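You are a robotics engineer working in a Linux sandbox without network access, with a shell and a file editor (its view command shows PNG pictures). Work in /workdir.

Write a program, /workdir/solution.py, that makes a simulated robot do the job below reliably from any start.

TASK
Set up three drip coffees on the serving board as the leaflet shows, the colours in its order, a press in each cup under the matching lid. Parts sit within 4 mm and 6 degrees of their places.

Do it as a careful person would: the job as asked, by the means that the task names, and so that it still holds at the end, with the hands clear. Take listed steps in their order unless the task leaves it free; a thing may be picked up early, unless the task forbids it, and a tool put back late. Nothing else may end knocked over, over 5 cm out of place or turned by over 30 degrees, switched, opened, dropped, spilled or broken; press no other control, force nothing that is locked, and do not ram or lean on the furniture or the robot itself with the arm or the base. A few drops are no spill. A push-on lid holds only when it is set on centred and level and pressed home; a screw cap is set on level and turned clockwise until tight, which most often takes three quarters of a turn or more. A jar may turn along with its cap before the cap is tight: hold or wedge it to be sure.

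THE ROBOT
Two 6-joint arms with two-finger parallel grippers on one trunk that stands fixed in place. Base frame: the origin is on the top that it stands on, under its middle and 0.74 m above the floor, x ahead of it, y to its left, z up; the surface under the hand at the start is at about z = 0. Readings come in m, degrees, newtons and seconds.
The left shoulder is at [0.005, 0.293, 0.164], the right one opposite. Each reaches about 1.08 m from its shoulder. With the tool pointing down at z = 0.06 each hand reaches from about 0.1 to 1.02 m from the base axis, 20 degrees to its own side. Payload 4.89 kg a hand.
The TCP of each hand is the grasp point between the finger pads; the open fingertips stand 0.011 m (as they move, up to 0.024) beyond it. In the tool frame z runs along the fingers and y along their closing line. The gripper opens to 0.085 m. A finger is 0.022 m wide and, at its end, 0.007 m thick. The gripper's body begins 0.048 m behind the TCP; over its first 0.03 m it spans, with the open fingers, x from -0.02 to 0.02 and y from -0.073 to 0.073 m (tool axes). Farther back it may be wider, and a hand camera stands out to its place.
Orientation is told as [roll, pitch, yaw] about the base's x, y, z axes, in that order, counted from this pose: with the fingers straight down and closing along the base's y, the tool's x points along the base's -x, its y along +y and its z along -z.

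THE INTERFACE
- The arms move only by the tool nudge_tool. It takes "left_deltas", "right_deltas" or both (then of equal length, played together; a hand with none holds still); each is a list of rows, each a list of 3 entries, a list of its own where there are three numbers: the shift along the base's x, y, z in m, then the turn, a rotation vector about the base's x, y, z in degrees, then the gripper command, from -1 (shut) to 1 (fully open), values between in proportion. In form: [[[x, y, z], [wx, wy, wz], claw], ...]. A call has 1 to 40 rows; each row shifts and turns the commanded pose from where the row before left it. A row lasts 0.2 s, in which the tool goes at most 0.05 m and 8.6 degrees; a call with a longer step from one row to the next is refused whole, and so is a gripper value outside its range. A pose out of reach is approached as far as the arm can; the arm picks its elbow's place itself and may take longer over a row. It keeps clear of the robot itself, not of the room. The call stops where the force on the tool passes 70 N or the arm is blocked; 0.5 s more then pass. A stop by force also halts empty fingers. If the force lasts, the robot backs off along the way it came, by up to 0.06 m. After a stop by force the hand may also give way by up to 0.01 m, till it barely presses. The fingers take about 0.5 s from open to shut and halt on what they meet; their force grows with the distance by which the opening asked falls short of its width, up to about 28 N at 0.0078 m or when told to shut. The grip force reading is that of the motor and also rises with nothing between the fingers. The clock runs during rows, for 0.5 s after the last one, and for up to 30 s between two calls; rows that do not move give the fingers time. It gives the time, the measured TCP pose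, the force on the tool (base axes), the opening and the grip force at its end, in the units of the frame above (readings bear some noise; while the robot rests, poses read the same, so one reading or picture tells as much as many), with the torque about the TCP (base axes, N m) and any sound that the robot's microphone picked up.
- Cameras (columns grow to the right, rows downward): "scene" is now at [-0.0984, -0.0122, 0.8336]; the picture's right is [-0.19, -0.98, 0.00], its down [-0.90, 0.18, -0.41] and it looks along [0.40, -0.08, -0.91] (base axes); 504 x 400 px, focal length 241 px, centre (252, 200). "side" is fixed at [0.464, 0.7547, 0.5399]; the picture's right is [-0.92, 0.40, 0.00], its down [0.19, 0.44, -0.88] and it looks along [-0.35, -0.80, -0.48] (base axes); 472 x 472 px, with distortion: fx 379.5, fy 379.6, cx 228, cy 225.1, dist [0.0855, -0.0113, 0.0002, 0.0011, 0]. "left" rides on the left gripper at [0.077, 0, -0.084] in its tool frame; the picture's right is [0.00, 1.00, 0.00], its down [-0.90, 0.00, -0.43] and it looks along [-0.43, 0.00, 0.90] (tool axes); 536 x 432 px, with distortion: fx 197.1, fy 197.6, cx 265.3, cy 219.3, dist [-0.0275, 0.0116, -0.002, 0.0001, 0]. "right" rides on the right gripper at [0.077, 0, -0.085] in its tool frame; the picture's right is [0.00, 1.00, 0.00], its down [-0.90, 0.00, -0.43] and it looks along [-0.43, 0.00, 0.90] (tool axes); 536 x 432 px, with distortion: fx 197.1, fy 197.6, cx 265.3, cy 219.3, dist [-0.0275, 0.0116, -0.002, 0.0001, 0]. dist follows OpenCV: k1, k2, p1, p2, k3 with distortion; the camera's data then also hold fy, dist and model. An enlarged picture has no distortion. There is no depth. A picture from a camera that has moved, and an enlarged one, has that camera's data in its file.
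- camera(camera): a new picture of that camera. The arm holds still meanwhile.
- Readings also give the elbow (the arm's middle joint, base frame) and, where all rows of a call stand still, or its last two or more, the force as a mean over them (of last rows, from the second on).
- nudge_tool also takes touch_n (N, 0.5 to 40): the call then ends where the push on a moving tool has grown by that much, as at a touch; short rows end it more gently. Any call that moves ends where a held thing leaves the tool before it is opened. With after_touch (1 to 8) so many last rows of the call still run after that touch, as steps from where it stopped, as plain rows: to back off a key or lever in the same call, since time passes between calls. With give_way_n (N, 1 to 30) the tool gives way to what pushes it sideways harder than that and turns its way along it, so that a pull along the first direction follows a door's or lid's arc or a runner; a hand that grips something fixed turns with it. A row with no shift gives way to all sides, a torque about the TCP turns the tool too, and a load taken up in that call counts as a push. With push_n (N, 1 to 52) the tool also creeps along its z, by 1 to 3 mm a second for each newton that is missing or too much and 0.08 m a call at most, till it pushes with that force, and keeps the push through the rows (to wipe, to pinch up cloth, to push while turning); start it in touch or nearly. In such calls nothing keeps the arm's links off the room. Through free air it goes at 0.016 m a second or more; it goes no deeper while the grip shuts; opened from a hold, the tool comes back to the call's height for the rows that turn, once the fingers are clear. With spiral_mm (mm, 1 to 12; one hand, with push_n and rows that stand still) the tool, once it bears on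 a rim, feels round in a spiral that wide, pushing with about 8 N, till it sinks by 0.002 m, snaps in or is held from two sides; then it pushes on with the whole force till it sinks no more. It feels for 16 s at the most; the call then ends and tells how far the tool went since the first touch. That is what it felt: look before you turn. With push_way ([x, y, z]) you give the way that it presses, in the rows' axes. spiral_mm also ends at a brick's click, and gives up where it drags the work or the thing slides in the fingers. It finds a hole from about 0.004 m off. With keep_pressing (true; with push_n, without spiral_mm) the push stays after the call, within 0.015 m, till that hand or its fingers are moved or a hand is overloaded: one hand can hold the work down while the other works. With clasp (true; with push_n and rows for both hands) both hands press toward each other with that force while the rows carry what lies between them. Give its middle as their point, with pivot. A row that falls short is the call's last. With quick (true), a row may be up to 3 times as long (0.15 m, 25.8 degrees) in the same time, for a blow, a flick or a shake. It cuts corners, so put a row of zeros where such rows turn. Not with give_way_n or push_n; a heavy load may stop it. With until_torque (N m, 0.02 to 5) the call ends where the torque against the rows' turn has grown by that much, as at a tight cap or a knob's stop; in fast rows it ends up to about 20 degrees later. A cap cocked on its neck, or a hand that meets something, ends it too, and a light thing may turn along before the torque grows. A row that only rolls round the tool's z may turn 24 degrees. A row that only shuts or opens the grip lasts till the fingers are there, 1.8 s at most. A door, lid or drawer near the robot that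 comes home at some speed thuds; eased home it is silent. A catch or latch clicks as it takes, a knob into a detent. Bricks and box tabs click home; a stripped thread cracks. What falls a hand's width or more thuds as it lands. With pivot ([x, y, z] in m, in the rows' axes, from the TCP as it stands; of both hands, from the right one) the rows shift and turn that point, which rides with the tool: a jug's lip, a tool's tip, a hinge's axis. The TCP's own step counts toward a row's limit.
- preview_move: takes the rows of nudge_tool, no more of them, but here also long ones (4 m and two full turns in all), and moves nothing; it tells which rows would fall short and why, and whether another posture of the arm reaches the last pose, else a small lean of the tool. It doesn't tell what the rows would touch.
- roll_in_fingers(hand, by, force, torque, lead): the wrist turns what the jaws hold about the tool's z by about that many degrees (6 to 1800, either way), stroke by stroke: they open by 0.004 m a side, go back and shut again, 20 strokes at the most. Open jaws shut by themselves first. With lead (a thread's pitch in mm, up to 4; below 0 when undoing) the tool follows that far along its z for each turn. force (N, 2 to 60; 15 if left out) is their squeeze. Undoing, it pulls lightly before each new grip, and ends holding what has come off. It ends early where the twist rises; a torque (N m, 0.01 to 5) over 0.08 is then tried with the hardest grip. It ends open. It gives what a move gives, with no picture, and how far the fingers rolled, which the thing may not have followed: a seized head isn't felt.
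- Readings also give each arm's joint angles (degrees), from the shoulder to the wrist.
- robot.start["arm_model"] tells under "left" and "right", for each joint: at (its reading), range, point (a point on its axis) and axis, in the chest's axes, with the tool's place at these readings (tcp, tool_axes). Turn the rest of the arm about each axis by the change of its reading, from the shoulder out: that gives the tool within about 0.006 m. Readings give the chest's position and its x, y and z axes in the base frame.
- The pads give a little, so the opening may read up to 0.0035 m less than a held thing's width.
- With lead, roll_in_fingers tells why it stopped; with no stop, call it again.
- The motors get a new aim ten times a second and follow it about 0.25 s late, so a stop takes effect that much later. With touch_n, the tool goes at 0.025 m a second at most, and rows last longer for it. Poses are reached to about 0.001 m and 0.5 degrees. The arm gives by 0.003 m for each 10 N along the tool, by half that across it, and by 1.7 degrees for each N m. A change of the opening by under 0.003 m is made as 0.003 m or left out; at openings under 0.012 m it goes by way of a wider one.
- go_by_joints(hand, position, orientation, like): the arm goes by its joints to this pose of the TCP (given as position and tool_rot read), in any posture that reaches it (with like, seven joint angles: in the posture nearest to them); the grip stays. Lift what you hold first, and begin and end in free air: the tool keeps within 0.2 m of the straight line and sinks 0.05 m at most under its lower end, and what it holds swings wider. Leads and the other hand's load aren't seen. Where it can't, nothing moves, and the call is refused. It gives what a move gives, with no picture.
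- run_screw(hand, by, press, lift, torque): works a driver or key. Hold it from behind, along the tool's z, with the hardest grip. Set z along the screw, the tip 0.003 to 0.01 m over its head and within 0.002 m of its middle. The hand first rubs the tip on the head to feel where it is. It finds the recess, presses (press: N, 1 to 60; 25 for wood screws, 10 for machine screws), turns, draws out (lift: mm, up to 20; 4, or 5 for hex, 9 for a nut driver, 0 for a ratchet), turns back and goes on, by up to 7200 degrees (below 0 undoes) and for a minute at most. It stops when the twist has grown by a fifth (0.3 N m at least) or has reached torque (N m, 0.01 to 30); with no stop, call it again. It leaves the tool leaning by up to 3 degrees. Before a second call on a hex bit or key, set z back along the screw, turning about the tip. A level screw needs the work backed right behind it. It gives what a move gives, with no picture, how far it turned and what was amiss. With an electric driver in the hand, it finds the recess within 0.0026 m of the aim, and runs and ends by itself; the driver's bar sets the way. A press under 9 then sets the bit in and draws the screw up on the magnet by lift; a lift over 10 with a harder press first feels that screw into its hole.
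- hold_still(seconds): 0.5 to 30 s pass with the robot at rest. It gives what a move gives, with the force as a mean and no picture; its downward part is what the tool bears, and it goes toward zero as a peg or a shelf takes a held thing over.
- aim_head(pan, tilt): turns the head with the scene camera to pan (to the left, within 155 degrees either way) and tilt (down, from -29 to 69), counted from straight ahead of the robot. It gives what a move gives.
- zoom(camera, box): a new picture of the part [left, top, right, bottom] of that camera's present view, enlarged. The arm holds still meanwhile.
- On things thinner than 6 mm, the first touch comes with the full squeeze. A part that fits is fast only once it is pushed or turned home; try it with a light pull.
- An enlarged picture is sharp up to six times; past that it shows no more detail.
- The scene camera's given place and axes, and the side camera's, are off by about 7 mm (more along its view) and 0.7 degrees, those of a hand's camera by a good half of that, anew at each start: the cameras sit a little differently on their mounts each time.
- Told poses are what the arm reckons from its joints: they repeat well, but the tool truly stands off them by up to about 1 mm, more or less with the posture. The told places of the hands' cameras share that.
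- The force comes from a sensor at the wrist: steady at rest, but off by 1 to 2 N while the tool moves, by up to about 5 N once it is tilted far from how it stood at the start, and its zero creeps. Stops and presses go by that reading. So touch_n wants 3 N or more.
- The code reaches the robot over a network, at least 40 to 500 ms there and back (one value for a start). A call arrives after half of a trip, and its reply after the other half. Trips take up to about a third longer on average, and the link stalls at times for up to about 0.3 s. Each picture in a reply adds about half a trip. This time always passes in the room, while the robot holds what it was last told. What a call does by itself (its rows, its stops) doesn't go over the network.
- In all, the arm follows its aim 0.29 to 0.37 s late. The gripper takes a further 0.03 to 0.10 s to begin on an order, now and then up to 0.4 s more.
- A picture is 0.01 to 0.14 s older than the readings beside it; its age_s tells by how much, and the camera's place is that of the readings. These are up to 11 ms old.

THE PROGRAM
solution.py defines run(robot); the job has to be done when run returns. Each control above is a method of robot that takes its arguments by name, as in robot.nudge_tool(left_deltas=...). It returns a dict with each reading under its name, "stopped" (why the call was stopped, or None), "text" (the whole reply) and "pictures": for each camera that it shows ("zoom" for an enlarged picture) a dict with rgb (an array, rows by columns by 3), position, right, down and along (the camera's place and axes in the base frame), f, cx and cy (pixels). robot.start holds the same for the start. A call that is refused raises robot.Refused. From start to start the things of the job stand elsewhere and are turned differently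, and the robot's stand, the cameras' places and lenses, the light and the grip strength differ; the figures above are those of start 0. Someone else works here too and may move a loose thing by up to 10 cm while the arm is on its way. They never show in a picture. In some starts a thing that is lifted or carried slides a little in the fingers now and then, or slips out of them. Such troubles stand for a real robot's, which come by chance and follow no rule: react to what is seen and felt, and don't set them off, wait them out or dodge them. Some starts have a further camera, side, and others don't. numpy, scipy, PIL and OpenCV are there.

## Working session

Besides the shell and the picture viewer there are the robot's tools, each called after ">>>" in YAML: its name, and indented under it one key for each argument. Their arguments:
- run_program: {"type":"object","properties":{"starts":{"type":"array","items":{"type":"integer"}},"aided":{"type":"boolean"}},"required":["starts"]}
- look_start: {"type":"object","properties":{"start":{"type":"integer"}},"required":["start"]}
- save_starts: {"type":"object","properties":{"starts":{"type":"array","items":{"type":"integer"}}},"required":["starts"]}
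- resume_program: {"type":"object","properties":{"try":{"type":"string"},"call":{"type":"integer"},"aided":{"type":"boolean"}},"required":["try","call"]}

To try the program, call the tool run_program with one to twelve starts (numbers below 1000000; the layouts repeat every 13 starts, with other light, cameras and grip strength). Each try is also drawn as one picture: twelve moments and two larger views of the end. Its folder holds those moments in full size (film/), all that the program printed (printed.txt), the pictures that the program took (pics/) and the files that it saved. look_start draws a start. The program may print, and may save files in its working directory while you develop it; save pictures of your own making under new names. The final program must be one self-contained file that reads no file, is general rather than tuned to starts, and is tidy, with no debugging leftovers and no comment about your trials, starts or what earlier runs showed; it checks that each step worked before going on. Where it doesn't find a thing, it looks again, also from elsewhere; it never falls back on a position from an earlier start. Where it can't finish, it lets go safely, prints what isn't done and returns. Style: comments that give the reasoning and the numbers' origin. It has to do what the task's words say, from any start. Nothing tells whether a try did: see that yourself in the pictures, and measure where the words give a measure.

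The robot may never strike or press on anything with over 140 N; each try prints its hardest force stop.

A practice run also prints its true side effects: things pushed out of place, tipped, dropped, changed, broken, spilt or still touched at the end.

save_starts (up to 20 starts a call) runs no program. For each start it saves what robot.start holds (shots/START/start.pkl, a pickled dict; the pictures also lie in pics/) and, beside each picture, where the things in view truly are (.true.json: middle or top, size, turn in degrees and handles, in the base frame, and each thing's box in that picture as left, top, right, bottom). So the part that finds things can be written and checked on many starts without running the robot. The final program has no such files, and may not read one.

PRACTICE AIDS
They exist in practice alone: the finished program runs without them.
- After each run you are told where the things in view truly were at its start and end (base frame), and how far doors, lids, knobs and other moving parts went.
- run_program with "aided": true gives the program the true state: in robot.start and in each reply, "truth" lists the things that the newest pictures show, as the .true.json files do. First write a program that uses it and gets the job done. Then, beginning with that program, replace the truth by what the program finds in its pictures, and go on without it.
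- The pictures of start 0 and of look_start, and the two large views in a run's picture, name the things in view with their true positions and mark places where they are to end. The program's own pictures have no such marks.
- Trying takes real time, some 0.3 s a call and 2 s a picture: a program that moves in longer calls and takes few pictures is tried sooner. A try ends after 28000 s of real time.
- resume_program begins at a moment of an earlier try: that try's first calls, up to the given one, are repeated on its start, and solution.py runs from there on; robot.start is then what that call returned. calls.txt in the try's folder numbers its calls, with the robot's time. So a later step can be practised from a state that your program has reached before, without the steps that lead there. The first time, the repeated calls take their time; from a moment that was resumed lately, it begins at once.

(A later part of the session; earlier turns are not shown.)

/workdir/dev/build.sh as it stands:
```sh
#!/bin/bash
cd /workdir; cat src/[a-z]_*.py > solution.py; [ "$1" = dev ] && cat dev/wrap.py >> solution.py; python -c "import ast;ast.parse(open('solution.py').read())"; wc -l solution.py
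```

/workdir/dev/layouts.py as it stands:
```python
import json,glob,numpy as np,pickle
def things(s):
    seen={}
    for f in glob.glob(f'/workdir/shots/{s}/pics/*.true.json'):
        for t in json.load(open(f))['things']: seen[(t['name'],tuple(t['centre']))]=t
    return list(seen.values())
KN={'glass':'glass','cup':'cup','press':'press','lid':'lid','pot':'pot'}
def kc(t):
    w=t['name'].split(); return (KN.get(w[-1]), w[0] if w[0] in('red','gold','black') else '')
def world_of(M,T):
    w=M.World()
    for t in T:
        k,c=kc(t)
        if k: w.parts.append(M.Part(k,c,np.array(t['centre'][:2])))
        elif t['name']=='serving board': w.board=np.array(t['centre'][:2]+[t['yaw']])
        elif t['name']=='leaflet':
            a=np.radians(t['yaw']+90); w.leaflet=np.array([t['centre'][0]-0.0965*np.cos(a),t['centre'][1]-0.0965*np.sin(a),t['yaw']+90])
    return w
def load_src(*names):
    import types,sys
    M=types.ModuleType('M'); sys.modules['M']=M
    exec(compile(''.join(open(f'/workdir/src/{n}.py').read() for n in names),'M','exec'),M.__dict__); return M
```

```bash
cd /workdir && export OMP_NUM_THREADS=1 OPENBLAS_NUM_THREADS=1 && cat dev/wrap.py && time timeout 560 python dev/mock.py "range(13)" 2>&1 | tail -30
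```

```text
# ---- development wrapper (not part of the solution)
import pickle as _pk, time as _tm, traceback as _tb
np.set_printoptions(precision=4,suppress=True,linewidth=200)
_LOG=[]; _R=[None]
def _say(*a): _LOG.append(f'[{_R[0].n}] '+' '.join(str(x) for x in a))
class _Log:
    def __init__(s,robot): s.r=robot; s.start=robot.start; s.Refused=robot.Refused; s.n=0; s.calls=[]; s.tag=None; s.truth=robot.start.get('truth')
    def __getattr__(s,name):
        def f(**k):
            import sys
            fr=sys._getframe(1); st=[]
            while fr: st.append(fr.f_code.co_name); fr=fr.f_back
            r=getattr(s.r,name)(**k); s.n+=1
            s.calls.append(dict(n=s.n,name=name,args=k,tag=tuple(x for x in st[1:6] if x!='g'),real=_tm.time(),reply={a:b for a,b in r.items() if a!='pictures'},pics={c:{a:b for a,b in p.items() if a!='rgb'} for c,p in r.get('pictures',{}).items()}))
            if 'truth' in r: s.truth=r['truth']
            odd=[l for l in r.get('text','').split('\n') if ('leant' in l or 'short' in l or ('stopped' in l and 'as much as was asked' not in l) or 'sound' in l or 'heard' in l)]
            if odd: _say('  !!',name,' / '.join(odd)[:300])
            return r
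        return f
def _hook(owner,name,after):
    fn=getattr(owner,name) if not isinstance(owner,dict) else owner[name]
    def g(*a,**k):
        r=fn(*a,**k); after(r,*a,**k); return r
    if isinstance(owner,dict): owner[name]=g
    else: setattr(owner,name,g)
import collections as _co; _FITS=_co.deque(maxlen=4)
_hook(globals(),'fit_outline',lambda r,*a,**k:_FITS.append(r))
_hook(globals(),'fit_mount',lambda r,p,b,w:_say('mount',len(p),r))
def _true(name,at):
    T=[t for t in (_R[0].truth or []) if t['name'].split()[-1]==name.split()[-1] and (' ' not in name or t['name'].split()[0]==name.split()[0])]
    t=min(T,key=lambda t:np.linalg.norm(np.array(t['centre'])-at),default=None)
    return '' if t is None else f"true-me {np.round((np.array(t['centre'])-at)*1000,1)} tilt {t['tilt']}"
_hook(Workplace,'take_note',lambda r,s,p:_say('  note',[q.name for q in r],'missing',dict(s.world.missing()),'extra',dict(s.world.names()-THE_SET)))
_hook(Workplace,'survey',lambda r,s:_say('SURVEYED',s.order,s.world.board,s.world.leaflet,[(p.name,p.xy.round(3).tolist()) for p in s.world.loose()]))
_hook(Workplace,'fit_part',lambda r,s,pic,p,w:_say('  fit',p.name,f'sup {r.support:.2f} shift',np.round((r.xy-p.xy)*1000,1),_true(p.name,r.pose[0]+p.spec.height/2*UP)))
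_hook(Workplace,'locate_seat',lambda r,s,h,g:_say('  seat',f'{_FITS[-1].support:.2f}',None if r is None else np.round((r-s.world.ring_xy(g.ring))*1000,1)))
def _ll(r,s,h):
    p=h.load_pose(); nom=h.pose()[0]-grasp_offset(h.load.spec,h.pose()[1])
    _say('  load',f'firm {_FITS[-3].support:.2f} slid {_FITS[-2].support:.2f} {_FITS[-1].support:.2f}','off',np.round((p[0]-nom)@p[1]*1000,1),'tilt',round(np.degrees(np.arccos(min(p[1][2,2],1))),1),'w',h.width,_true(h.load.name,placed(p,h.load.spec.height/2*UP)))
_hook(Workplace,'locate_load',_ll)
_hook(Job,'lower_load',lambda r,s,h,g,y:_say('  lowered',r,np.round((h.load_pose()[0]-g.foot)*1000,1),'touch' if h.reply['stopped'] else 'NO TOUCH'))
_hook(Job,'next_plan',lambda p,s:_say('PLAN',p.part.name,p.part.xy,'->',p.goal.ring,p.goal.xy,p.side,'park',p.park,'lean',p.take_lean,p.take_yaw,p.leave_yaw,round(p.cost,1)))
_hook(Job,'take',lambda r,s,h,p:_say('  take',r,h.width))
_hook(Setback,'__init__',lambda r,s,m:_say('SETBACK',m))
_run=run
def run(robot):
    r=_R[0]=_Log(robot)
    try: _run(r)
    except Exception: _say(_tb.format_exc()); raise
    finally:
        _pk.dump(r.calls,open('calls.pkl','wb')); open('log.txt','w').write('\n'.join(_LOG))
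        print('real',round(_tm.time()-r.calls[0]['real']))
_hook(Workplace,'look_for_fallen',lambda r,s,n,p:_say('  fallen',n,len(p),[(q.xy,round(q.lying),_true(n,at_height(q.xy,0.03))) for q in s.world.parts if q.lying is not None and q.name==n]))
_hook(Job,'stand_up',lambda r,s,h,p:_say('  stood',p.part.name))
0 ok moves 13 rows 1138 t 19 leans [0, 0, 0, 0, 0, 36, 0, 0, 12, 0, 12, 0, 24] []
1 ok moves 14 rows 1112 t 23 leans [0, 0, 36, 0, 0, 0, 0, 0, 36, 0, 0, 0, 0, 0] []
2 ok moves 14 rows 1192 t 18 leans [0, 0, 12, 0, 0, 12, 0, 0, 36, 0, 0, 0, 0, 24] []
3 ok moves 14 rows 1283 t 20 leans [0, 0, 12, 0, 0, 0, 0, 12, 36, 0, 0, 0, 0, 12] []
4 ok moves 13 rows 1039 t 46 leans [0, 0, 12, 0, 0, 0, 0, 0, 0, 0, 12, 36, 12] []
5 ok moves 14 rows 1184 t 18 leans [0, 0, 12, 0, 0, 0, 0, 0, 36, 0, 0, 0, 0, 0] []
6 ok moves 13 rows 994 t 19 leans [0, 0, 24, 0, 0, 12, 0, 0, 12, 0, 0, 0, 24] []
7 ok moves 13 rows 1126 t 17 leans [0, 0, 0, 0, 0, 0, 0, 0, 12, 0, 0, 24, 0] []
8 ok moves 14 rows 1193 t 24 leans [0, 0, 36, 0, 0, 12, 0, 12, 36, 0, 0, 0, 24, 0] []
9 ok moves 13 rows 1164 t 17 leans [0, 0, 24, 0, 0, 12, 0, 0, 12, 0, 0, 0, 24] []
10 ok moves 13 rows 1103 t 21 leans [0, 12, 24, 0, 0, 0, 0, 0, 0, 0, 0, 36, 0] []
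11 ok moves 13 rows 1139 t 19 leans [0, 36, 36, 0, 0, 0, 0, 0, 0, 0, 0, 12, 24] []
12 ok moves 14 rows 1111 t 17 leans [0, 0, 0, 0, 0, 0, 0, 0, 24, 0, 0, 0, 0, 0] []
real	2m24.522s
user	4m33.725s
sys	0m2.825s
```

```bash
cd /workdir && cat src/a_head.py src/b_world.py src/e_hand.py
```

```text
"""Set up three drip coffees (phin filters) on the serving board, as the leaflet shows.

The leaflet's steps are: a glass into each large ring, a cup onto each glass in the drawn order
of colours, a press into each cup, the matching lid onto each cup, the sugar pot into the small ring.

Outline
  1. The head camera surveys the table and reads the colour order off the leaflet.
  2. Each hand camera's mounting error is measured on the board, whose shape is known.
  3. Each part is moved by the hand and the hand posture that leave the most room. It is looked at
     again just before the grasp, measured in the fingers, lowered by touch and looked at once more.
  4. After any setback, such as a part that slips, the table is surveyed anew. A part that has fallen
     on its side is stood up before the job goes on.

Lengths are in metres and angles in degrees unless a name says otherwise. The sizes of the parts,
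the board and the gripper were measured in enlarged pictures.
"""
import itertools
from collections import Counter
from dataclasses import dataclass, field
from functools import cached_property, reduce

import cv2
import numpy as np
from scipy import ndimage
from scipy.optimize import least_squares
from scipy.spatial.transform import Rotation

UP = np.array([0.0, 0.0, 1.0])
SIDES = ("left", "right")
COLOURS = ("red", "gold", "black")


def turn(axis, degrees):
    """Rotation matrix (or a stack of them) about one of the base's axes."""
    return Rotation.from_euler(axis, degrees, degrees=True).as_matrix()


def unit(v):
    return v / np.maximum(np.linalg.norm(v, axis=-1, keepdims=True), 1e-12)


def wrap(degrees):
    return (degrees + 180.0) % 360.0 - 180.0


def at_height(xy, z):
    return np.array([xy[0], xy[1], z])


# ---------------------------------------------------------------------------------------------
# The parts, the board and the leaflet
# ---------------------------------------------------------------------------------------------

@dataclass(frozen=True)
class Kind:
    """A kind of part. All are round; heights count from the part's foot."""
    height: float
    blocks: tuple       # upright cylinders (radius, top) that enclose it
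    width: float        # the opening that is read when it is held
    tip_z: float        # where the fingertips are when it is held
    open_to_take: float
    open_to_leave: float
    seat_z: float       # height of its foot above the table in the finished set
    entry: float        # how far above that it first meets its seat's rim

    @property
    def depth(self):
        """How far the fingers reach down it, and so how far it can slide before it is out."""
        return self.height - self.tip_z

    @property
    def open_to_hold(self):
        """The squeeze is full at 8 mm under the width. Jaws told to shut would shove a part that slips."""
        return self.width - 0.012 if self.width > 0.024 else 0.0


KINDS = {
    "glass": Kind(0.078, ((0.0295, 0.078),), 0.058, 0.049, 0.082, 0.072, 0.008, 0.012),
    "cup": Kind(0.064, ((0.0412, 0.011), (0.030, 0.064)), 0.0585, 0.036, 0.082, 0.072, 0.079, 0.006),
    # The fingers open only a little inside the cup, whose bore is 55 mm.
    "press": Kind(0.046, ((0.0255, 0.004), (0.006, 0.046)), 0.0117, 0.030, 0.040, 0.021, 0.104, 0.040),
    "lid": Kind(0.037, ((0.0315, 0.012), (0.02, 0.02), (0.008, 0.037)), 0.014, 0.0235, 0.042, 0.030, 0.136, 0.007),
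    "pot": Kind(0.061, ((0.026, 0.052), (0.007, 0.061)), 0.0515, 0.025, 0.076, 0.064, 0.008, 0.012),
}


@dataclass(frozen=True)
class FallenKind(Kind):
    """A kind of part as it lies after a fall. Its foot is then the spot under where it is held."""
    hold: float         # how far along its axis that is
    axis_z: float       # the axis's height there
    droop: float        # by how much its top end points downward


def fallen(width, hold, axis_z, droop):
    """One block encloses them all: a glass's foot is the farthest out, a cup's flange the highest."""
    return FallenKind(height=0.083, blocks=((0.07, 0.083),), width=width, tip_z=axis_z - 0.012, open_to_take=0.082,
                      open_to_leave=width + 0.016, seat_z=0.0, entry=0.0, hold=hold, axis_z=axis_z, droop=droop)


# A press is held across its disc. A lid is not listed: it is so flat that it rocks back onto its rim.
FALLEN = {"glass": fallen(0.058, 0.060, 0.030, -3.0), "cup": fallen(0.0585, 0.048, 0.032, 11.0),
          "press": fallen(0.051, 0.002, 0.024, 24.0), "pot": fallen(0.0515, 0.038, 0.027, -3.0)}

THE_SET = Counter({"glass": 3, "press": 3, "pot": 1, **{f"{c} {kind}": 1 for c in COLOURS for kind in ("cup", "lid")}})

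BOARD_HALF = (0.18, 0.05)
SLAB_Z, RING_Z = 0.0065, 0.020
# Each ring's place along the board, inner and outer radius. The board's axis points to the small one.
RINGS = ((-0.130, 0.0294, 0.0345), (-0.036, 0.0294, 0.0345), (0.058, 0.0294, 0.0345), (0.142, 0.0256, 0.031))
# The leaflet leans back by 30 degrees. The wall behind it is no nearer than the foot of its prop.
LEAFLET_HALF_WIDTH, LEAFLET_DEPTH, LEAFLET_TOP, LEAFLET_TO_WALL = 0.21, 0.151, 0.265, 0.19


@dataclass(eq=False)
class Part:
    kind: str
    colour: str         # "" for the kinds that come in one colour
    xy: np.ndarray
    z: float = 0.0
    ring: int = None    # which ring it has been set over; None while it is loose
    doubt: float = 0.0  # how far xy may be off
    seen: bool = True   # False for a part that went home by touch but does not show there
    lying: float = None  # the yaw that a fallen part's top end points to; None while it stands

    @property
    def spec(self):
        return (KINDS if self.lying is None else FALLEN)[self.kind]

    @property
    def name(self):
        return f"{self.colour} {self.kind}".strip()

    @property
    def foot(self):
        return at_height(self.xy, self.z)


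@dataclass
class World:
    parts: list = field(default_factory=list)
    board: np.ndarray = None      # x, y of its middle, and its yaw
    leaflet: np.ndarray = None    # x, y of the middle of its lower edge, and the yaw it leans back to

    def ring_xy(self, ring):
        return self.board[:2] + RINGS[ring][0] * turn("z", self.board[2])[:2, 0]

    def loose(self):
        return [p for p in self.parts if p.ring is None]

    def names(self):
        return Counter(p.name for p in self.parts if p.seen)

    def missing(self):
        return THE_SET - self.names()

    def tall_part_missing(self):
        """A cup counts too: on its side it is as tall as a glass."""
        return any(name.endswith(("glass", "cup")) for name in self.missing())

    def stack(self, ring):
        return sorted((p for p in self.parts if p.ring == ring), key=lambda p: p.z)

    def gap(self, balls, without=()):
        """Smallest gap between balls (N, K, 4) and the table or the things on it, for each of N poses."""
        x, y, z, r = np.moveaxis(balls, 2, 0)
        return (reduce(np.minimum, self.distances(x, y, z, without), z) - r).min(axis=1)

    def clearing(self, spots, without=(), height=0.0):
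        """How far each spot (N, 2), on the table or at a height, is from the nearest thing."""
        x, y = np.transpose(spots)
        return reduce(np.minimum, self.distances(x, y, height + 0 * x, without), np.ones(len(x)))

    def distances(self, x, y, z, without):
        """From points to each thing in turn."""
        for part in self.parts:
            for radius, top in part.spec.blocks if part not in without else ():
                sideways = np.hypot(x - part.xy[0], y - part.xy[1]) - radius
                yield np.hypot(np.maximum(sideways, 0), np.maximum(z - part.z - top, 0))
        if self.board is not None:
            along, across = self.local(self.board, x, y)
            yield np.max([np.abs(along) - BOARD_HALF[0], np.abs(across) - BOARD_HALF[1], z - RING_Z], axis=0)
        if self.leaflet is not None:
            behind, across = self.local(self.leaflet, x, y)
            before_face = (z * LEAFLET_DEPTH - behind * LEAFLET_TOP) / np.hypot(LEAFLET_DEPTH, LEAFLET_TOP)
            # Its place is known only from the head camera, hence the extra 15 mm.
            yield np.max([before_face, np.abs(across) - LEAFLET_HALF_WIDTH, z - LEAFLET_TOP], axis=0) - 0.015
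            yield self.leaflet[0] + LEAFLET_TO_WALL - x

    def covers(self, points, eye, without=()):
        """Which points have a part between them and the eye."""
        slope = (eye - points)[:, :2] / np.maximum(eye[2] - points[:, 2:], 1e-3)
        covered = np.zeros(len(points), bool)
        for part in self.parts:
            for radius, top in part.spec.blocks if part not in without else ():
                low, high = np.maximum(part.z - points[:, 2], 0), part.z + top - points[:, 2]
                apart = part.xy - points[:, :2]
                rise = np.clip((apart * slope).sum(axis=1) / ((slope ** 2).sum(axis=1) + 1e-9), low, high)
                covered |= (high > 0) & (np.linalg.norm(apart - rise[:, None] * slope, axis=1) < radius)
        return covered

    def cover(self, picture):
        """covers, for the eye of a picture."""
        return lambda points: self.covers(points, picture.position)

    @staticmethod
    def local(pose, x, y):
        c, s = np.cos(np.radians(pose[2])), np.sin(np.radians(pose[2]))
        return (x - pose[0]) * c + (y - pose[1]) * s, (y - pose[1]) * c - (x - pose[0]) * s


# ---------------------------------------------------------------------------------------------
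# Moving a hand
# ---------------------------------------------------------------------------------------------

ROW_SHIFT, ROW_TURN, MOST_ROWS = 0.042, 8.0, 40     # a little under what a row and a call may hold
TOUCH_N = 4.0                                       # the force reads up to 2 N off while moving


class Setback(Exception):
    """A step did not go as planned; the job looks at the table again and makes a new plan."""


class Hand:
    """One arm's moves. Rows count from the commanded pose, so that pose is kept track of as aim."""

    def __init__(self, robot, side):
        self.robot, self.side = robot, side
        self.reply = robot.start
        self.aim = self.pose()
        self.opening = FULL_OPENING
        self.load = None      # the part that is held
        self.grip = None      # its pose in the tool frame
        self.parked_at = None

    def pose(self):
        axes = Rotation.from_euler("xyz", self.reply[f"{self.side}_tool_rot"], degrees=True).as_matrix()
        return np.array(self.reply[f"{self.side}_position"]), axes @ FINGERS_DOWN

    @property
    def width(self):
        return self.reply[f"{self.side}_grip_width"]

    @property
    def empty(self):
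        """Whether the fingers have reached the opening that they were asked for."""
        return self.width < self.opening + 0.002

    def holds(self, part):
        """Whether the opening is the part's width, give or take what the pads yield."""
        return abs(self.width - part.spec.width) < 0.0045

    def load_pose(self):
        tcp, axes = self.pose()
        return tcp + axes @ self.grip[0], axes @ self.grip[1]

    def note_load_pose(self, pose):
        tcp, axes = self.pose()
        self.grip = axes.T @ (pose[0] - tcp), axes.T @ pose[1]

    def pose_for_load(self, foot, yaw):
        """The tool's pose that stands the load upright with its foot at a place."""
        axes = turn("z", yaw) @ self.grip[1].T
        return foot - axes @ self.grip[0], axes

    def row(self, shift=(0, 0, 0), swing=(0, 0, 0)):
        return [[float(v) for v in shift], [float(v) for v in swing], 2 * self.opening / FULL_OPENING - 1]

    def rows(self, legs, step):
        """Rows along the legs. Each leg starts and ends slowly, so that no corner is cut."""
        rows = []
        for tcp, axes in legs:
            swings = Rotation.from_matrix(axes[1:] @ axes[:-1].transpose(0, 2, 1)).as_rotvec()
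            effort = np.maximum(np.linalg.norm(np.diff(tcp, axis=0), axis=1) / step,
                                np.degrees(np.linalg.norm(swings, axis=1)) / ROW_TURN)
            done = np.concatenate([[0], np.cumsum(effort + 1e-9)])
            if done[-1] < 1e-3:
                continue
            count = int(np.ceil(done[-1])) + (2 if done[-1] > 1 else 0)
            pace = np.minimum(1.0, (np.minimum(np.arange(count), np.arange(count)[::-1]) + 0.8) / 2.3)
            while done[-1] * pace.max() > pace.sum():
                pace = np.insert(pace, len(pace) // 2, pace.max())
            at = np.interp(np.concatenate([[0], np.cumsum(pace)]) / pace.sum() * done[-1], done, np.arange(len(done)))
            i = np.minimum(at.astype(int), len(swings) - 1)
            part = (at - i)[:, None]
            points = tcp[i] + part * (tcp[i + 1] - tcp[i])
            turns = Rotation.from_rotvec(part * swings[i]) * Rotation.from_matrix(axes[i])
            rows += [self.row(points[k + 1] - points[k], (turns[k + 1] * turns[k].inv()).as_rotvec(degrees=True))
                     for k in range(len(pace))]
        return rows

    def send(self, rows, **options):
        """Plays the rows; tells why they were stopped, or None."""
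        for first in range(0, len(rows), MOST_ROWS):
            self.reply = self.robot.nudge_tool(**{f"{self.side}_deltas": rows[first:first + MOST_ROWS]}, **options)
            if self.reply["stopped"] or "as far as the arm can" in self.reply["text"]:
                self.aim = self.pose()
                return self.reply["stopped"] or "out of reach"
        return None

    def can_follow(self, legs):
        """Whether the robot itself finds every pose of the legs within reach.

        A preview takes longer rows than a move, but no more of them. So a long way is checked stretch
        by stretch, each after ten long rows that lead up to it.
        """
        rows, stretch = self.rows(legs, ROW_SHIFT), MOST_ROWS - 10
        for first in range(0, len(rows), stretch):
            lead_in = [self.merged(rows[k:k + first // 10]) for k in range(0, first, first // 10)] if first else []
            preview = self.robot.preview_move(**{f"{self.side}_deltas": lead_in + rows[first:first + stretch]})
            if "short" in preview["text"]:
                return False
        return True

    def merged(self, rows):
        """One row that ends where these do."""
        swing = Rotation.identity()
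        for row in rows:
            swing = Rotation.from_rotvec(row[1], degrees=True) * swing
        return self.row(np.sum([row[0] for row in rows], axis=0), swing.as_rotvec(degrees=True))

    def follow(self, legs, step=ROW_SHIFT):
        self.parked_at = None
        stopped = self.send(self.rows(legs, step) + [self.row()])
        if stopped:
            raise Setback(f"the {self.side} hand was stopped: {stopped}")
        self.aim = legs[-1][0][-1], legs[-1][1][-1]
        if np.linalg.norm(self.pose()[0] - self.aim[0]) > 0.006:
            self.aim = self.pose()
            raise Setback(f"the {self.side} hand did not get where it was sent")

    def go(self, tcp, axes=None, step=ROW_SHIFT):
        self.follow([straight(self.aim, (tcp, self.aim[1] if axes is None else axes))], step)

    def settle(self, within=0.0005):
        """Takes out what the joints' play has left. The play then acts the other way, hence 0.7."""
        for _ in range(3):
            tcp, axes = self.pose()
            miss = self.aim[0] - tcp
            swing = Rotation.from_matrix(self.aim[1] @ axes.T).as_rotvec(degrees=True)
            if np.linalg.norm(miss[:2]) < within and abs(miss[2]) < 0.001 and np.linalg.norm(swing) < 0.6:
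                return
            if self.send([self.row(0.7 * miss, 0.5 * swing), self.row()]):
                raise Setback(f"the {self.side} hand was stopped while settling")

    def lower(self, depth, step):
        """Goes straight down until it touches something; tells whether it did."""
        count = max(int(np.ceil(depth / step)), 1)
        goal = self.aim[0] - depth * UP, self.aim[1]
        stopped = self.send([self.row((0, 0, -depth / count))] * count, touch_n=TOUCH_N)
        if not stopped:
            # Close to a joint's end the arm may fall short without saying so.
            self.aim = goal if np.linalg.norm(self.pose()[0] - goal[0]) < 0.003 else self.pose()
        elif "force" not in stopped:
            raise Setback(f"the {self.side} hand was stopped: {stopped}")
        return bool(stopped)

    def set_opening(self, opening):
        self.opening = opening
        self.send([self.row()])
```

```bash
cd /workdir && cp -r src dev/src_v28 && dev/build.sh dev && cat dev/rep.py
```

```text
1928 solution.py
"""Short report of runs: setbacks, slips, weakest supports, end state."""
import sys; sys.path.insert(0,'/workdir/dev')
from data import *
for run in sorted(glob.glob(f'/workdir/runs/{sys.argv[1]}_start*')):
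    run=run[9:]
    if not os.path.exists(f'/workdir/{run}/log.txt'): print(run,'no log'); continue
    L=open(f'/workdir/{run}/log.txt').read().split('\n'); C=calls(run)
    sup=lambda pat:min([float(x) for l in L for x in re.findall(pat,l)],default=9)
    print(run,'min seat',sup(r'seat (\d\.\d+)'),'load',min(max(map(float,m)) for l in L for m in re.findall(r'firm (\S+) slid (\S+) (\S+)',l)),'fit',sup(r'sup (\d\.\d+)'),'lowered False',sum('lowered False' in l for l in L),'plans',sum('PLAN' in l for l in L))
    for l in L:
        if 'SETBACK' in l or 'take False' in l or 'lowered False' in l or 'Traceback' in l or ('!!' in l and 'preview' not in l and 'left the tool' not in l): print('    ',l[:150])
    for i,c in enumerate(C):
        if 'left the tool' in (c['reply'].get('stopped') or ''):
            s=[k for k in c['args'] if 'deltas' in k][0][:-7]; g=[k for k in C[:i] if k['tag'][:2]==('set_opening','take')][-1]
            name=[l for l in L if 'PLAN' in l and int(l[1:].split(']')[0])<c['n']][-1].split('PLAN ')[1].split(' [')[0]
            print('     SLIP',name,c['tag'][2],'after',round(c['reply']['time_s']-g['reply']['time_s'],1),'s from',g['reply'][s+'_position'],'at',c['reply'][s+'_position'],'heard' in c['reply']['text'])
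            nx=[k for k in C[i:] if k['name']=='zoom'][:8]
            print('       ',{(t['name'],tuple(t['centre']),t['tilt']) for k in nx for t in k['reply'].get('truth',[]) if nm(t)==name and (t['tilt']>2 or t['centre'][2]<0.045)})
```

>>> run_program:
  starts: [1304,2600,2601,2602]

```text
start 1304: the program ran to its end; ended at 819 s after 595 calls; force stops 0; side effects: phin lid0 on the floor; picture: runs/028_start1304/film.png
truly, at the start (base frame, m): serving board middle [0.15, 0.106, 0.01], turned 80.0 degrees; coffee glass middle [0.304, 0.306, 0.039], turned 106.0 degrees; gold phin cup middle [0.435, 0.27, 0.032], turned 83.0 degrees; phin press middle [0.45, -0.071, 0.023], turned 58.0 degrees; gold phin lid middle [0.37, -0.319, 0.019], turned 179.0 degrees; coffee glass middle [0.271, 0.465, 0.039], turned 179.0 degrees; black phin cup middle [0.396, 0.55, 0.032], turned 107.0 degrees; phin press middle [0.376, -0.16, 0.023], turned 131.0 degrees; black phin lid middle [0.162, -0.349, 0.019], turned -87.0 degrees; coffee glass middle [0.461, 0.375, 0.039], turned 73.0 degrees; red phin cup middle [0.425, 0.071, 0.032], turned -94.0 degrees; phin press middle [0.241, -0.151, 0.023], turned 79.0 degrees; red phin lid middle [0.197, -0.246, 0.019], turned -148.0 degrees; sugar pot middle [0.28, 0.162, 0.031], turned 108.0 degrees; leaflet middle [0.655, 0.057, 0.133], turned -93.0 degrees
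truly, at the end (base frame, m): serving board middle [0.15, 0.106, 0.01], turned 80.0 degrees; coffee glass middle [0.159, 0.163, 0.047], turned 66.0 degrees; gold phin cup middle [0.127, -0.021, 0.111], turned 33.0 degrees; phin press middle [0.159, 0.163, 0.127], turned 58.0 degrees; gold phin lid middle [0.605, -1.286, -0.722], turned -41.0 degrees; coffee glass middle [0.126, -0.021, 0.047], turned 99.0 degrees; black phin cup middle [0.143, 0.072, 0.111], turned 0.0 degrees; phin press middle [0.143, 0.072, 0.127], turned 131.0 degrees; black phin lid middle [0.142, 0.072, 0.155], turned -96.0 degrees; coffee glass middle [0.143, 0.071, 0.047], turned 13.0 degrees; red phin cup middle [0.159, 0.164, 0.111], turned -104.0 degrees; phin press middle [0.127, -0.022, 0.127], turned 79.0 degrees; red phin lid middle [0.16, 0.165, 0.155], turned 162.0 degrees; sugar pot middle [0.28, 0.162, 0.031], turned 108.0 degrees; burner ear middle [0.24, -0.926, 0.05], turned 90.0 degrees; burner ear middle [0.239, -1.004, 0.05], turned -90.0 degrees
Setback: the left hand was stopped: stopped in row 6 (left hand): the held thing left the tool; the commanded pose is now the measured one.
Setback: the left hand was stopped: stopped in row 9 (left hand): the held thing left the tool; the commanded pose is now the measured one.
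Setback: the right hand was stopped: stopped in row 11 (right hand): the held thing left the tool; the commanded pose is now the measured one.
Setback: no gold lid is to be found.
Setback: no gold lid is to be found.
Setback: no gold lid is to be found.
Setback: no gold lid is to be found.
Not done: gold lid, pot.
real 973

start 2600: the program ran to its end; ended at 604 s after 333 calls; force stops 0; side effects: none; picture: runs/028_start2600/film.png
truly, at the start (base frame, m): serving board middle [0.267, -0.089, 0.01], turned -91.0 degrees; coffee glass middle [0.523, 0.252, 0.039], turned -136.0 degrees; gold phin cup middle [0.403, -0.036, 0.032], turned -134.0 degrees; phin press middle [0.413, -0.428, 0.023], turned -4.0 degrees; gold phin lid middle [0.243, -0.577, 0.019], turned 49.0 degrees; coffee glass middle [0.401, 0.18, 0.039], turned 109.0 degrees; black phin cup middle [0.156, 0.317, 0.032], turned -84.0 degrees; phin press middle [0.266, -0.446, 0.023], turned 77.0 degrees; black phin lid middle [0.087, -0.274, 0.019], turned 97.0 degrees; coffee glass middle [0.117, 0.086, 0.039], turned -10.0 degrees; red phin cup middle [0.087, -0.147, 0.032], turned 50.0 degrees; phin press middle [0.398, -0.628, 0.023], turned 58.0 degrees; red phin lid middle [0.411, -0.295, 0.019], turned -46.0 degrees; sugar pot middle [0.258, -0.354, 0.031], turned 126.0 degrees; leaflet middle [0.616, -0.167, 0.133], turned -90.0 degrees; burner ear middle [0.241, -1.126, 0.05], turned 90.0 degrees
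truly, at the end (base frame, m): serving board middle [0.267, -0.089, 0.01], turned -91.0 degrees; coffee glass middle [0.266, -0.147, 0.047], turned -176.0 degrees; gold phin cup middle [0.268, 0.042, 0.111], turned -134.0 degrees; phin press middle [0.266, -0.148, 0.127], turned 45.0 degrees; gold phin lid middle [0.268, 0.041, 0.155], turned 169.0 degrees; coffee glass middle [0.267, -0.053, 0.047], turned 79.0 degrees; black phin cup middle [0.267, -0.052, 0.111], turned -95.0 degrees; phin press middle [0.268, 0.042, 0.127], turned 137.0 degrees; black phin lid middle [0.268, -0.052, 0.155], turned 107.0 degrees; coffee glass middle [0.268, 0.041, 0.047], turned 10.0 degrees; red phin cup middle [0.266, -0.148, 0.111], turned 13.0 degrees; phin press middle [0.267, -0.052, 0.127], turned 147.0 degrees; red phin lid middle [0.266, -0.148, 0.155], turned -16.0 degrees; sugar pot middle [0.264, -0.23, 0.039], turned 86.0 degrees
Done: three drip coffees and the sugar pot stand on the board.
real 649

start 2601: the program ran to its end; ended at 650 s after 336 calls; force stops 0; side effects: none; picture: runs/028_start2601/film.png
truly, at the start (base frame, m): serving board middle [0.15, 0.077, 0.01], turned 94.0 degrees; coffee glass middle [0.298, 0.325, 0.039], turned -6.0 degrees; gold phin cup middle [0.416, 0.367, 0.032], turned 37.0 degrees; phin press middle [0.163, -0.344, 0.023], turned -100.0 degrees; gold phin lid middle [0.053, -0.189, 0.019], turned 90.0 degrees; coffee glass middle [0.189, 0.353, 0.039], turned 135.0 degrees; black phin cup middle [0.395, 0.523, 0.032], turned 0.0 degrees; phin press middle [0.309, -0.233, 0.023], turned -67.0 degrees; black phin lid middle [0.457, -0.175, 0.019], turned -53.0 degrees; coffee glass middle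 [0.26, 0.52, 0.039], turned 47.0 degrees; red phin cup middle [0.307, 0.175, 0.032], turned -151.0 degrees; phin press middle [0.388, -0.276, 0.023], turned 80.0 degrees; red phin lid middle [0.318, -0.43, 0.019], turned -10.0 degrees; sugar pot middle [0.306, -0.07, 0.031], turned -39.0 degrees; leaflet middle [0.62, 0.087, 0.133], turned -90.0 degrees
truly, at the end (base frame, m): serving board middle [0.15, 0.077, 0.01], turned 94.0 degrees; coffee glass middle [0.147, 0.135, 0.047], turned -55.0 degrees; gold phin cup middle [0.158, -0.052, 0.111], turned -33.0 degrees; phin press middle [0.147, 0.135, 0.127], turned -150.0 degrees; gold phin lid middle [0.158, -0.052, 0.155], turned 91.0 degrees; coffee glass middle [0.158, -0.052, 0.047], turned 135.0 degrees; black phin cup middle [0.152, 0.041, 0.111], turned -95.0 degrees; phin press middle [0.158, -0.053, 0.127], turned -70.0 degrees; black phin lid middle [0.151, 0.041, 0.155], turned -53.0 degrees; coffee glass middle [0.152, 0.041, 0.047], turned -53.0 degrees; red phin cup middle [0.147, 0.135, 0.111], turned -161.0 degrees; phin press middle [0.152, 0.041, 0.127], turned 80.0 degrees; red phin lid middle [0.147, 0.135, 0.155], turned 76.0 degrees; sugar pot middle [0.141, 0.219, 0.039], turned -26.0 degrees; burner ear middle [0.24, -0.926, 0.05], turned 90.0 degrees; burner ear middle [0.239, -1.004, 0.05], turned -90.0 degrees
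Done: three drip coffees and the sugar pot stand on the board.
real 721

start 2602: the program ran to its end; ended at 506 s after 333 calls; force stops 0; side effects: none; picture: runs/028_start2602/film.png
truly, at the start (base frame, m): serving board middle [0.255, 0.088, 0.01], turned -87.0 degrees; coffee glass middle [0.474, 0.396, 0.039], turned -120.0 degrees; gold phin cup middle [0.445, 0.261, 0.032], turned 134.0 degrees; phin press middle [0.107, 0.124, 0.023], turned -161.0 degrees; gold phin lid middle [0.305, -0.18, 0.019], turned 33.0 degrees; coffee glass middle [0.17, 0.573, 0.039], turned 176.0 degrees; black phin cup middle [0.26, 0.448, 0.032], turned -23.0 degrees; phin press middle [0.488, -0.329, 0.023], turned 74.0 degrees; black phin lid middle [0.135, -0.2, 0.019], turned -93.0 degrees; coffee glass middle [0.101, 0.262, 0.039], turned 163.0 degrees; red phin cup middle [0.456, 0.054, 0.032], turned -62.0 degrees; phin press middle [0.178, -0.355, 0.023], turned -162.0 degrees; red phin lid middle [0.439, -0.103, 0.019], turned 120.0 degrees; sugar pot middle [0.357, 0.034, 0.031], turned 92.0 degrees; leaflet middle [0.648, -0.007, 0.133], turned -86.0 degrees
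truly, at the end (base frame, m): serving board middle [0.255, 0.088, 0.01], turned -87.0 degrees; coffee glass middle [0.247, 0.218, 0.047], turned -162.0 degrees; gold phin cup middle [0.246, 0.219, 0.111], turned 133.0 degrees; phin press middle [0.254, 0.123, 0.127], turned -150.0 degrees; gold phin lid middle [0.246, 0.22, 0.155], turned 58.0 degrees; coffee glass middle [0.258, 0.03, 0.047], turned 105.0 degrees; black phin cup middle [0.253, 0.123, 0.111], turned -62.0 degrees; phin press middle [0.259, 0.032, 0.127], turned 125.0 degrees; black phin lid middle [0.253, 0.123, 0.155], turned -63.0 degrees; coffee glass middle [0.252, 0.123, 0.047], turned 153.0 degrees; red phin cup middle [0.258, 0.031, 0.111], turned -75.0 degrees; phin press middle [0.247, 0.219, 0.127], turned -92.0 degrees; red phin lid middle [0.258, 0.031, 0.155], turned 140.0 degrees; sugar pot middle [0.263, -0.053, 0.039], turned 62.0 degrees; burner ear middle [0.241, -0.926, 0.05], turned 90.0 degrees; burner ear middle [0.239, -1.004, 0.05], turned -90.0 degrees
Done: three drip coffees and the sugar pot stand on the board.
real 544
```

```bash
cd /workdir && python dev/rep.py 028 && grep -n "PLAN\|SETBACK\|!!\|SURVEY\|fallen\|stood" runs/028_start1304/log.txt | cut -c1-260
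```

```text
runs/028_start1304 min seat 0.67 load 0.62 fit 0.02 lowered False 0 plans 15
     [150]   take False 0.0824
     [161] SETBACK the left hand was stopped: stopped in row 6 (left hand): the held thing left the tool; the commanded pose is now the measured one
     [269] SETBACK the left hand was stopped: stopped in row 9 (left hand): the held thing left the tool; the commanded pose is now the measured one
     [296] SETBACK the right hand was stopped: stopped in row 11 (right hand): the held thing left the tool; the commanded pose is now the measured one
     [298]   !! nudge_tool heard: thud, thud
     [406] SETBACK no gold lid is to be found
     [470] SETBACK no gold lid is to be found
     [532] SETBACK no gold lid is to be found
     [593] SETBACK no gold lid is to be found
     SLIP black cup take after 2.3 s from [0.391, 0.6165, 0.0553] at [0.3911, 0.6165, 0.0855] False
        set()
     SLIP gold lid travel after 4.6 s from [0.3692, -0.3193, 0.0476] at [0.3036, -0.2541, 0.1627] True
        set()
     SLIP gold lid travel after 5.4 s from [0.3667, -0.3108, 0.0478] at [0.3431, -0.1706, 0.2236] True
        set()
runs/028_start2600 min seat 0.65 load 0.59 fit 0.03 lowered False 0 plans 14
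     [141]   take False 0.0823
runs/028_start2601 min seat 0.72 load 0.6 fit 0.63 lowered False 0 plans 14
runs/028_start2602 min seat 0.67 load 0.59 fit 0.6 lowered False 0 plans 15
     [209]   take False 0.0403
14:[42] SURVEYED ['gold', 'black', 'red'] [ 0.1499  0.1049 79.6722] [ 0.5511  0.0575 -3.3967] [('red lid', [0.185, -0.248]), ('gold lid', [0.357, -0.324]), ('black lid', [0.148, -0.352]), ('pot', [0.274, 0.16]), ('press', [0.366, -0.164]), ('press', [0.231, -0
15:[42] PLAN glass [0.3054 0.3065] -> 2 [0.1603 0.1619] left park 120.0 lean 0.0 0.0 -40.0 0.1
23:[64] PLAN glass [0.4615 0.3752] -> 1 [0.1434 0.0694] left park 120.0 lean 0.0 10.0 -50.0 0.2
31:[83] PLAN glass [0.2723 0.4641] -> 0 [ 0.1266 -0.023 ] left park 120.0 lean 12.0 20.0 -60.0 1.3
39:[104] PLAN red cup [0.4182 0.068 ] -> 2 [0.1603 0.1619] left park 120.0 lean 0.0 -30.0 -40.0 0.0
48:[122] PLAN gold cup [0.435  0.2697] -> 0 [ 0.1266 -0.023 ] left park 120.0 lean 0.0 -10.0 -60.0 0.2
57:[143] PLAN black cup [0.3962 0.5499] -> 1 [0.1434 0.0694] left park 120.0 lean 0.0 40.0 -50.0 0.3
62:[150] PLAN black cup [0.3908 0.6172] -> 1 [0.1434 0.0694] left park 120.0 lean 0.0 50.0 -50.0 0.3
65:[161]   !! nudge_tool stopped in row 6 (left hand): the held thing left the tool; the commanded pose is now the measured one
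66:[161] SETBACK the left hand was stopped: stopped in row 6 (left hand): the held thing left the tool; the commanded pose is now the measured one
76:[177] SURVEYED ['gold', 'black', 'red'] [ 0.1499  0.1049 79.6722] [ 0.5511  0.0575 -3.3967] [('red lid', [0.183, -0.25]), ('black lid', [0.147, -0.354]), ('pot', [0.272, 0.158]), ('press', [0.365, -0.166]), ('press', [0.229, -0.156]), ('gold lid', [0.356, -
77:[177] PLAN black cup [0.3868 0.619 ] -> 1 [0.1434 0.0694] left park 120.0 lean 12.0 50.0 -50.0 1.3
86:[197] PLAN press [ 0.2291 -0.1558] -> 0 [ 0.1266 -0.023 ] left park 120.0 lean 0.0 -60.0 -60.0 0.0
95:[215] PLAN press [ 0.3759 -0.1595] -> 1 [0.1434 0.0694] left park 120.0 lean 0.0 -50.0 -50.0 0.0
104:[234] PLAN press [ 0.4489 -0.0702] -> 2 [0.1603 0.1619] left park 120.0 lean 0.0 -40.0 -40.0 0.0
113:[255] PLAN gold lid [ 0.3689 -0.3188] -> 0 [ 0.1266 -0.023 ] left park 150.0 lean 0.0 -60.0 -60.0 0.3
117:[269]   !! nudge_tool heard: thud / stopped in row 9 (left hand): the held thing left the tool; the commanded pose is now the measured one
118:[269] SETBACK the left hand was stopped: stopped in row 9 (left hand): the held thing left the tool; the commanded pose is now the measured one
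125:[283] SURVEYED ['gold', 'black', 'red'] [ 0.1499  0.1049 79.6722] [ 0.5511  0.0575 -3.3967] [('gold lid', [0.356, -0.311]), ('red lid', [0.187, -0.246]), ('black lid', [0.15, -0.35]), ('pot', [0.275, 0.162])]
126:[283] PLAN gold lid [ 0.3558 -0.3115] -> 0 [ 0.1266 -0.023 ] right park 120.0 lean 0.0 0.0 60.0 0.7
130:[296]   !! nudge_tool heard: thud / stopped in row 11 (right hand): the held thing left the tool; the commanded pose is now the measured one
131:[296] SETBACK the right hand was stopped: stopped in row 11 (right hand): the held thing left the tool; the commanded pose is now the measured one
132:[298]   !! nudge_tool heard: thud, thud
170:[360]   fallen gold lid 37 []
171:[360] SURVEYED ['gold', 'black', 'red'] [ 0.1499  0.1049 79.6722] [ 0.5511  0.0575 -3.3967] [('red lid', [0.196, -0.248]), ('black lid', [0.16, -0.351]), ('pot', [0.282, 0.158])]
172:[360] PLAN red lid [ 0.1958 -0.2483] -> 2 [0.1603 0.1619] right park 120.0 lean 12.0 30.0 -20.0 1.5
181:[381] PLAN black lid [ 0.1619 -0.3505] -> 1 [0.1434 0.0694] left park 150.0 lean 36.0 30.0 20.0 5.9
190:[406] SETBACK no gold lid is to be found
226:[470]   fallen gold lid 35 []
227:[470] SURVEYED ['gold', 'black', 'red'] [ 0.1499  0.1049 79.6722] [ 0.5511  0.0575 -3.3967] [('pot', [0.282, 0.158])]
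228:[470] SETBACK no gold lid is to be found
264:[532]   fallen gold lid 35 []
265:[532] SURVEYED ['gold', 'black', 'red'] [ 0.1499  0.1049 79.6722] [ 0.5511  0.0575 -3.3967] [('pot', [0.282, 0.157])]
266:[532] SETBACK no gold lid is to be found
301:[593]   fallen gold lid 34 []
302:[593] SURVEYED ['gold', 'black', 'red'] [ 0.1499  0.1049 79.6722] [ 0.5511  0.0575 -3.3967] [('pot', [0.282, 0.158])]
303:[593] SETBACK no gold lid is to be found
```

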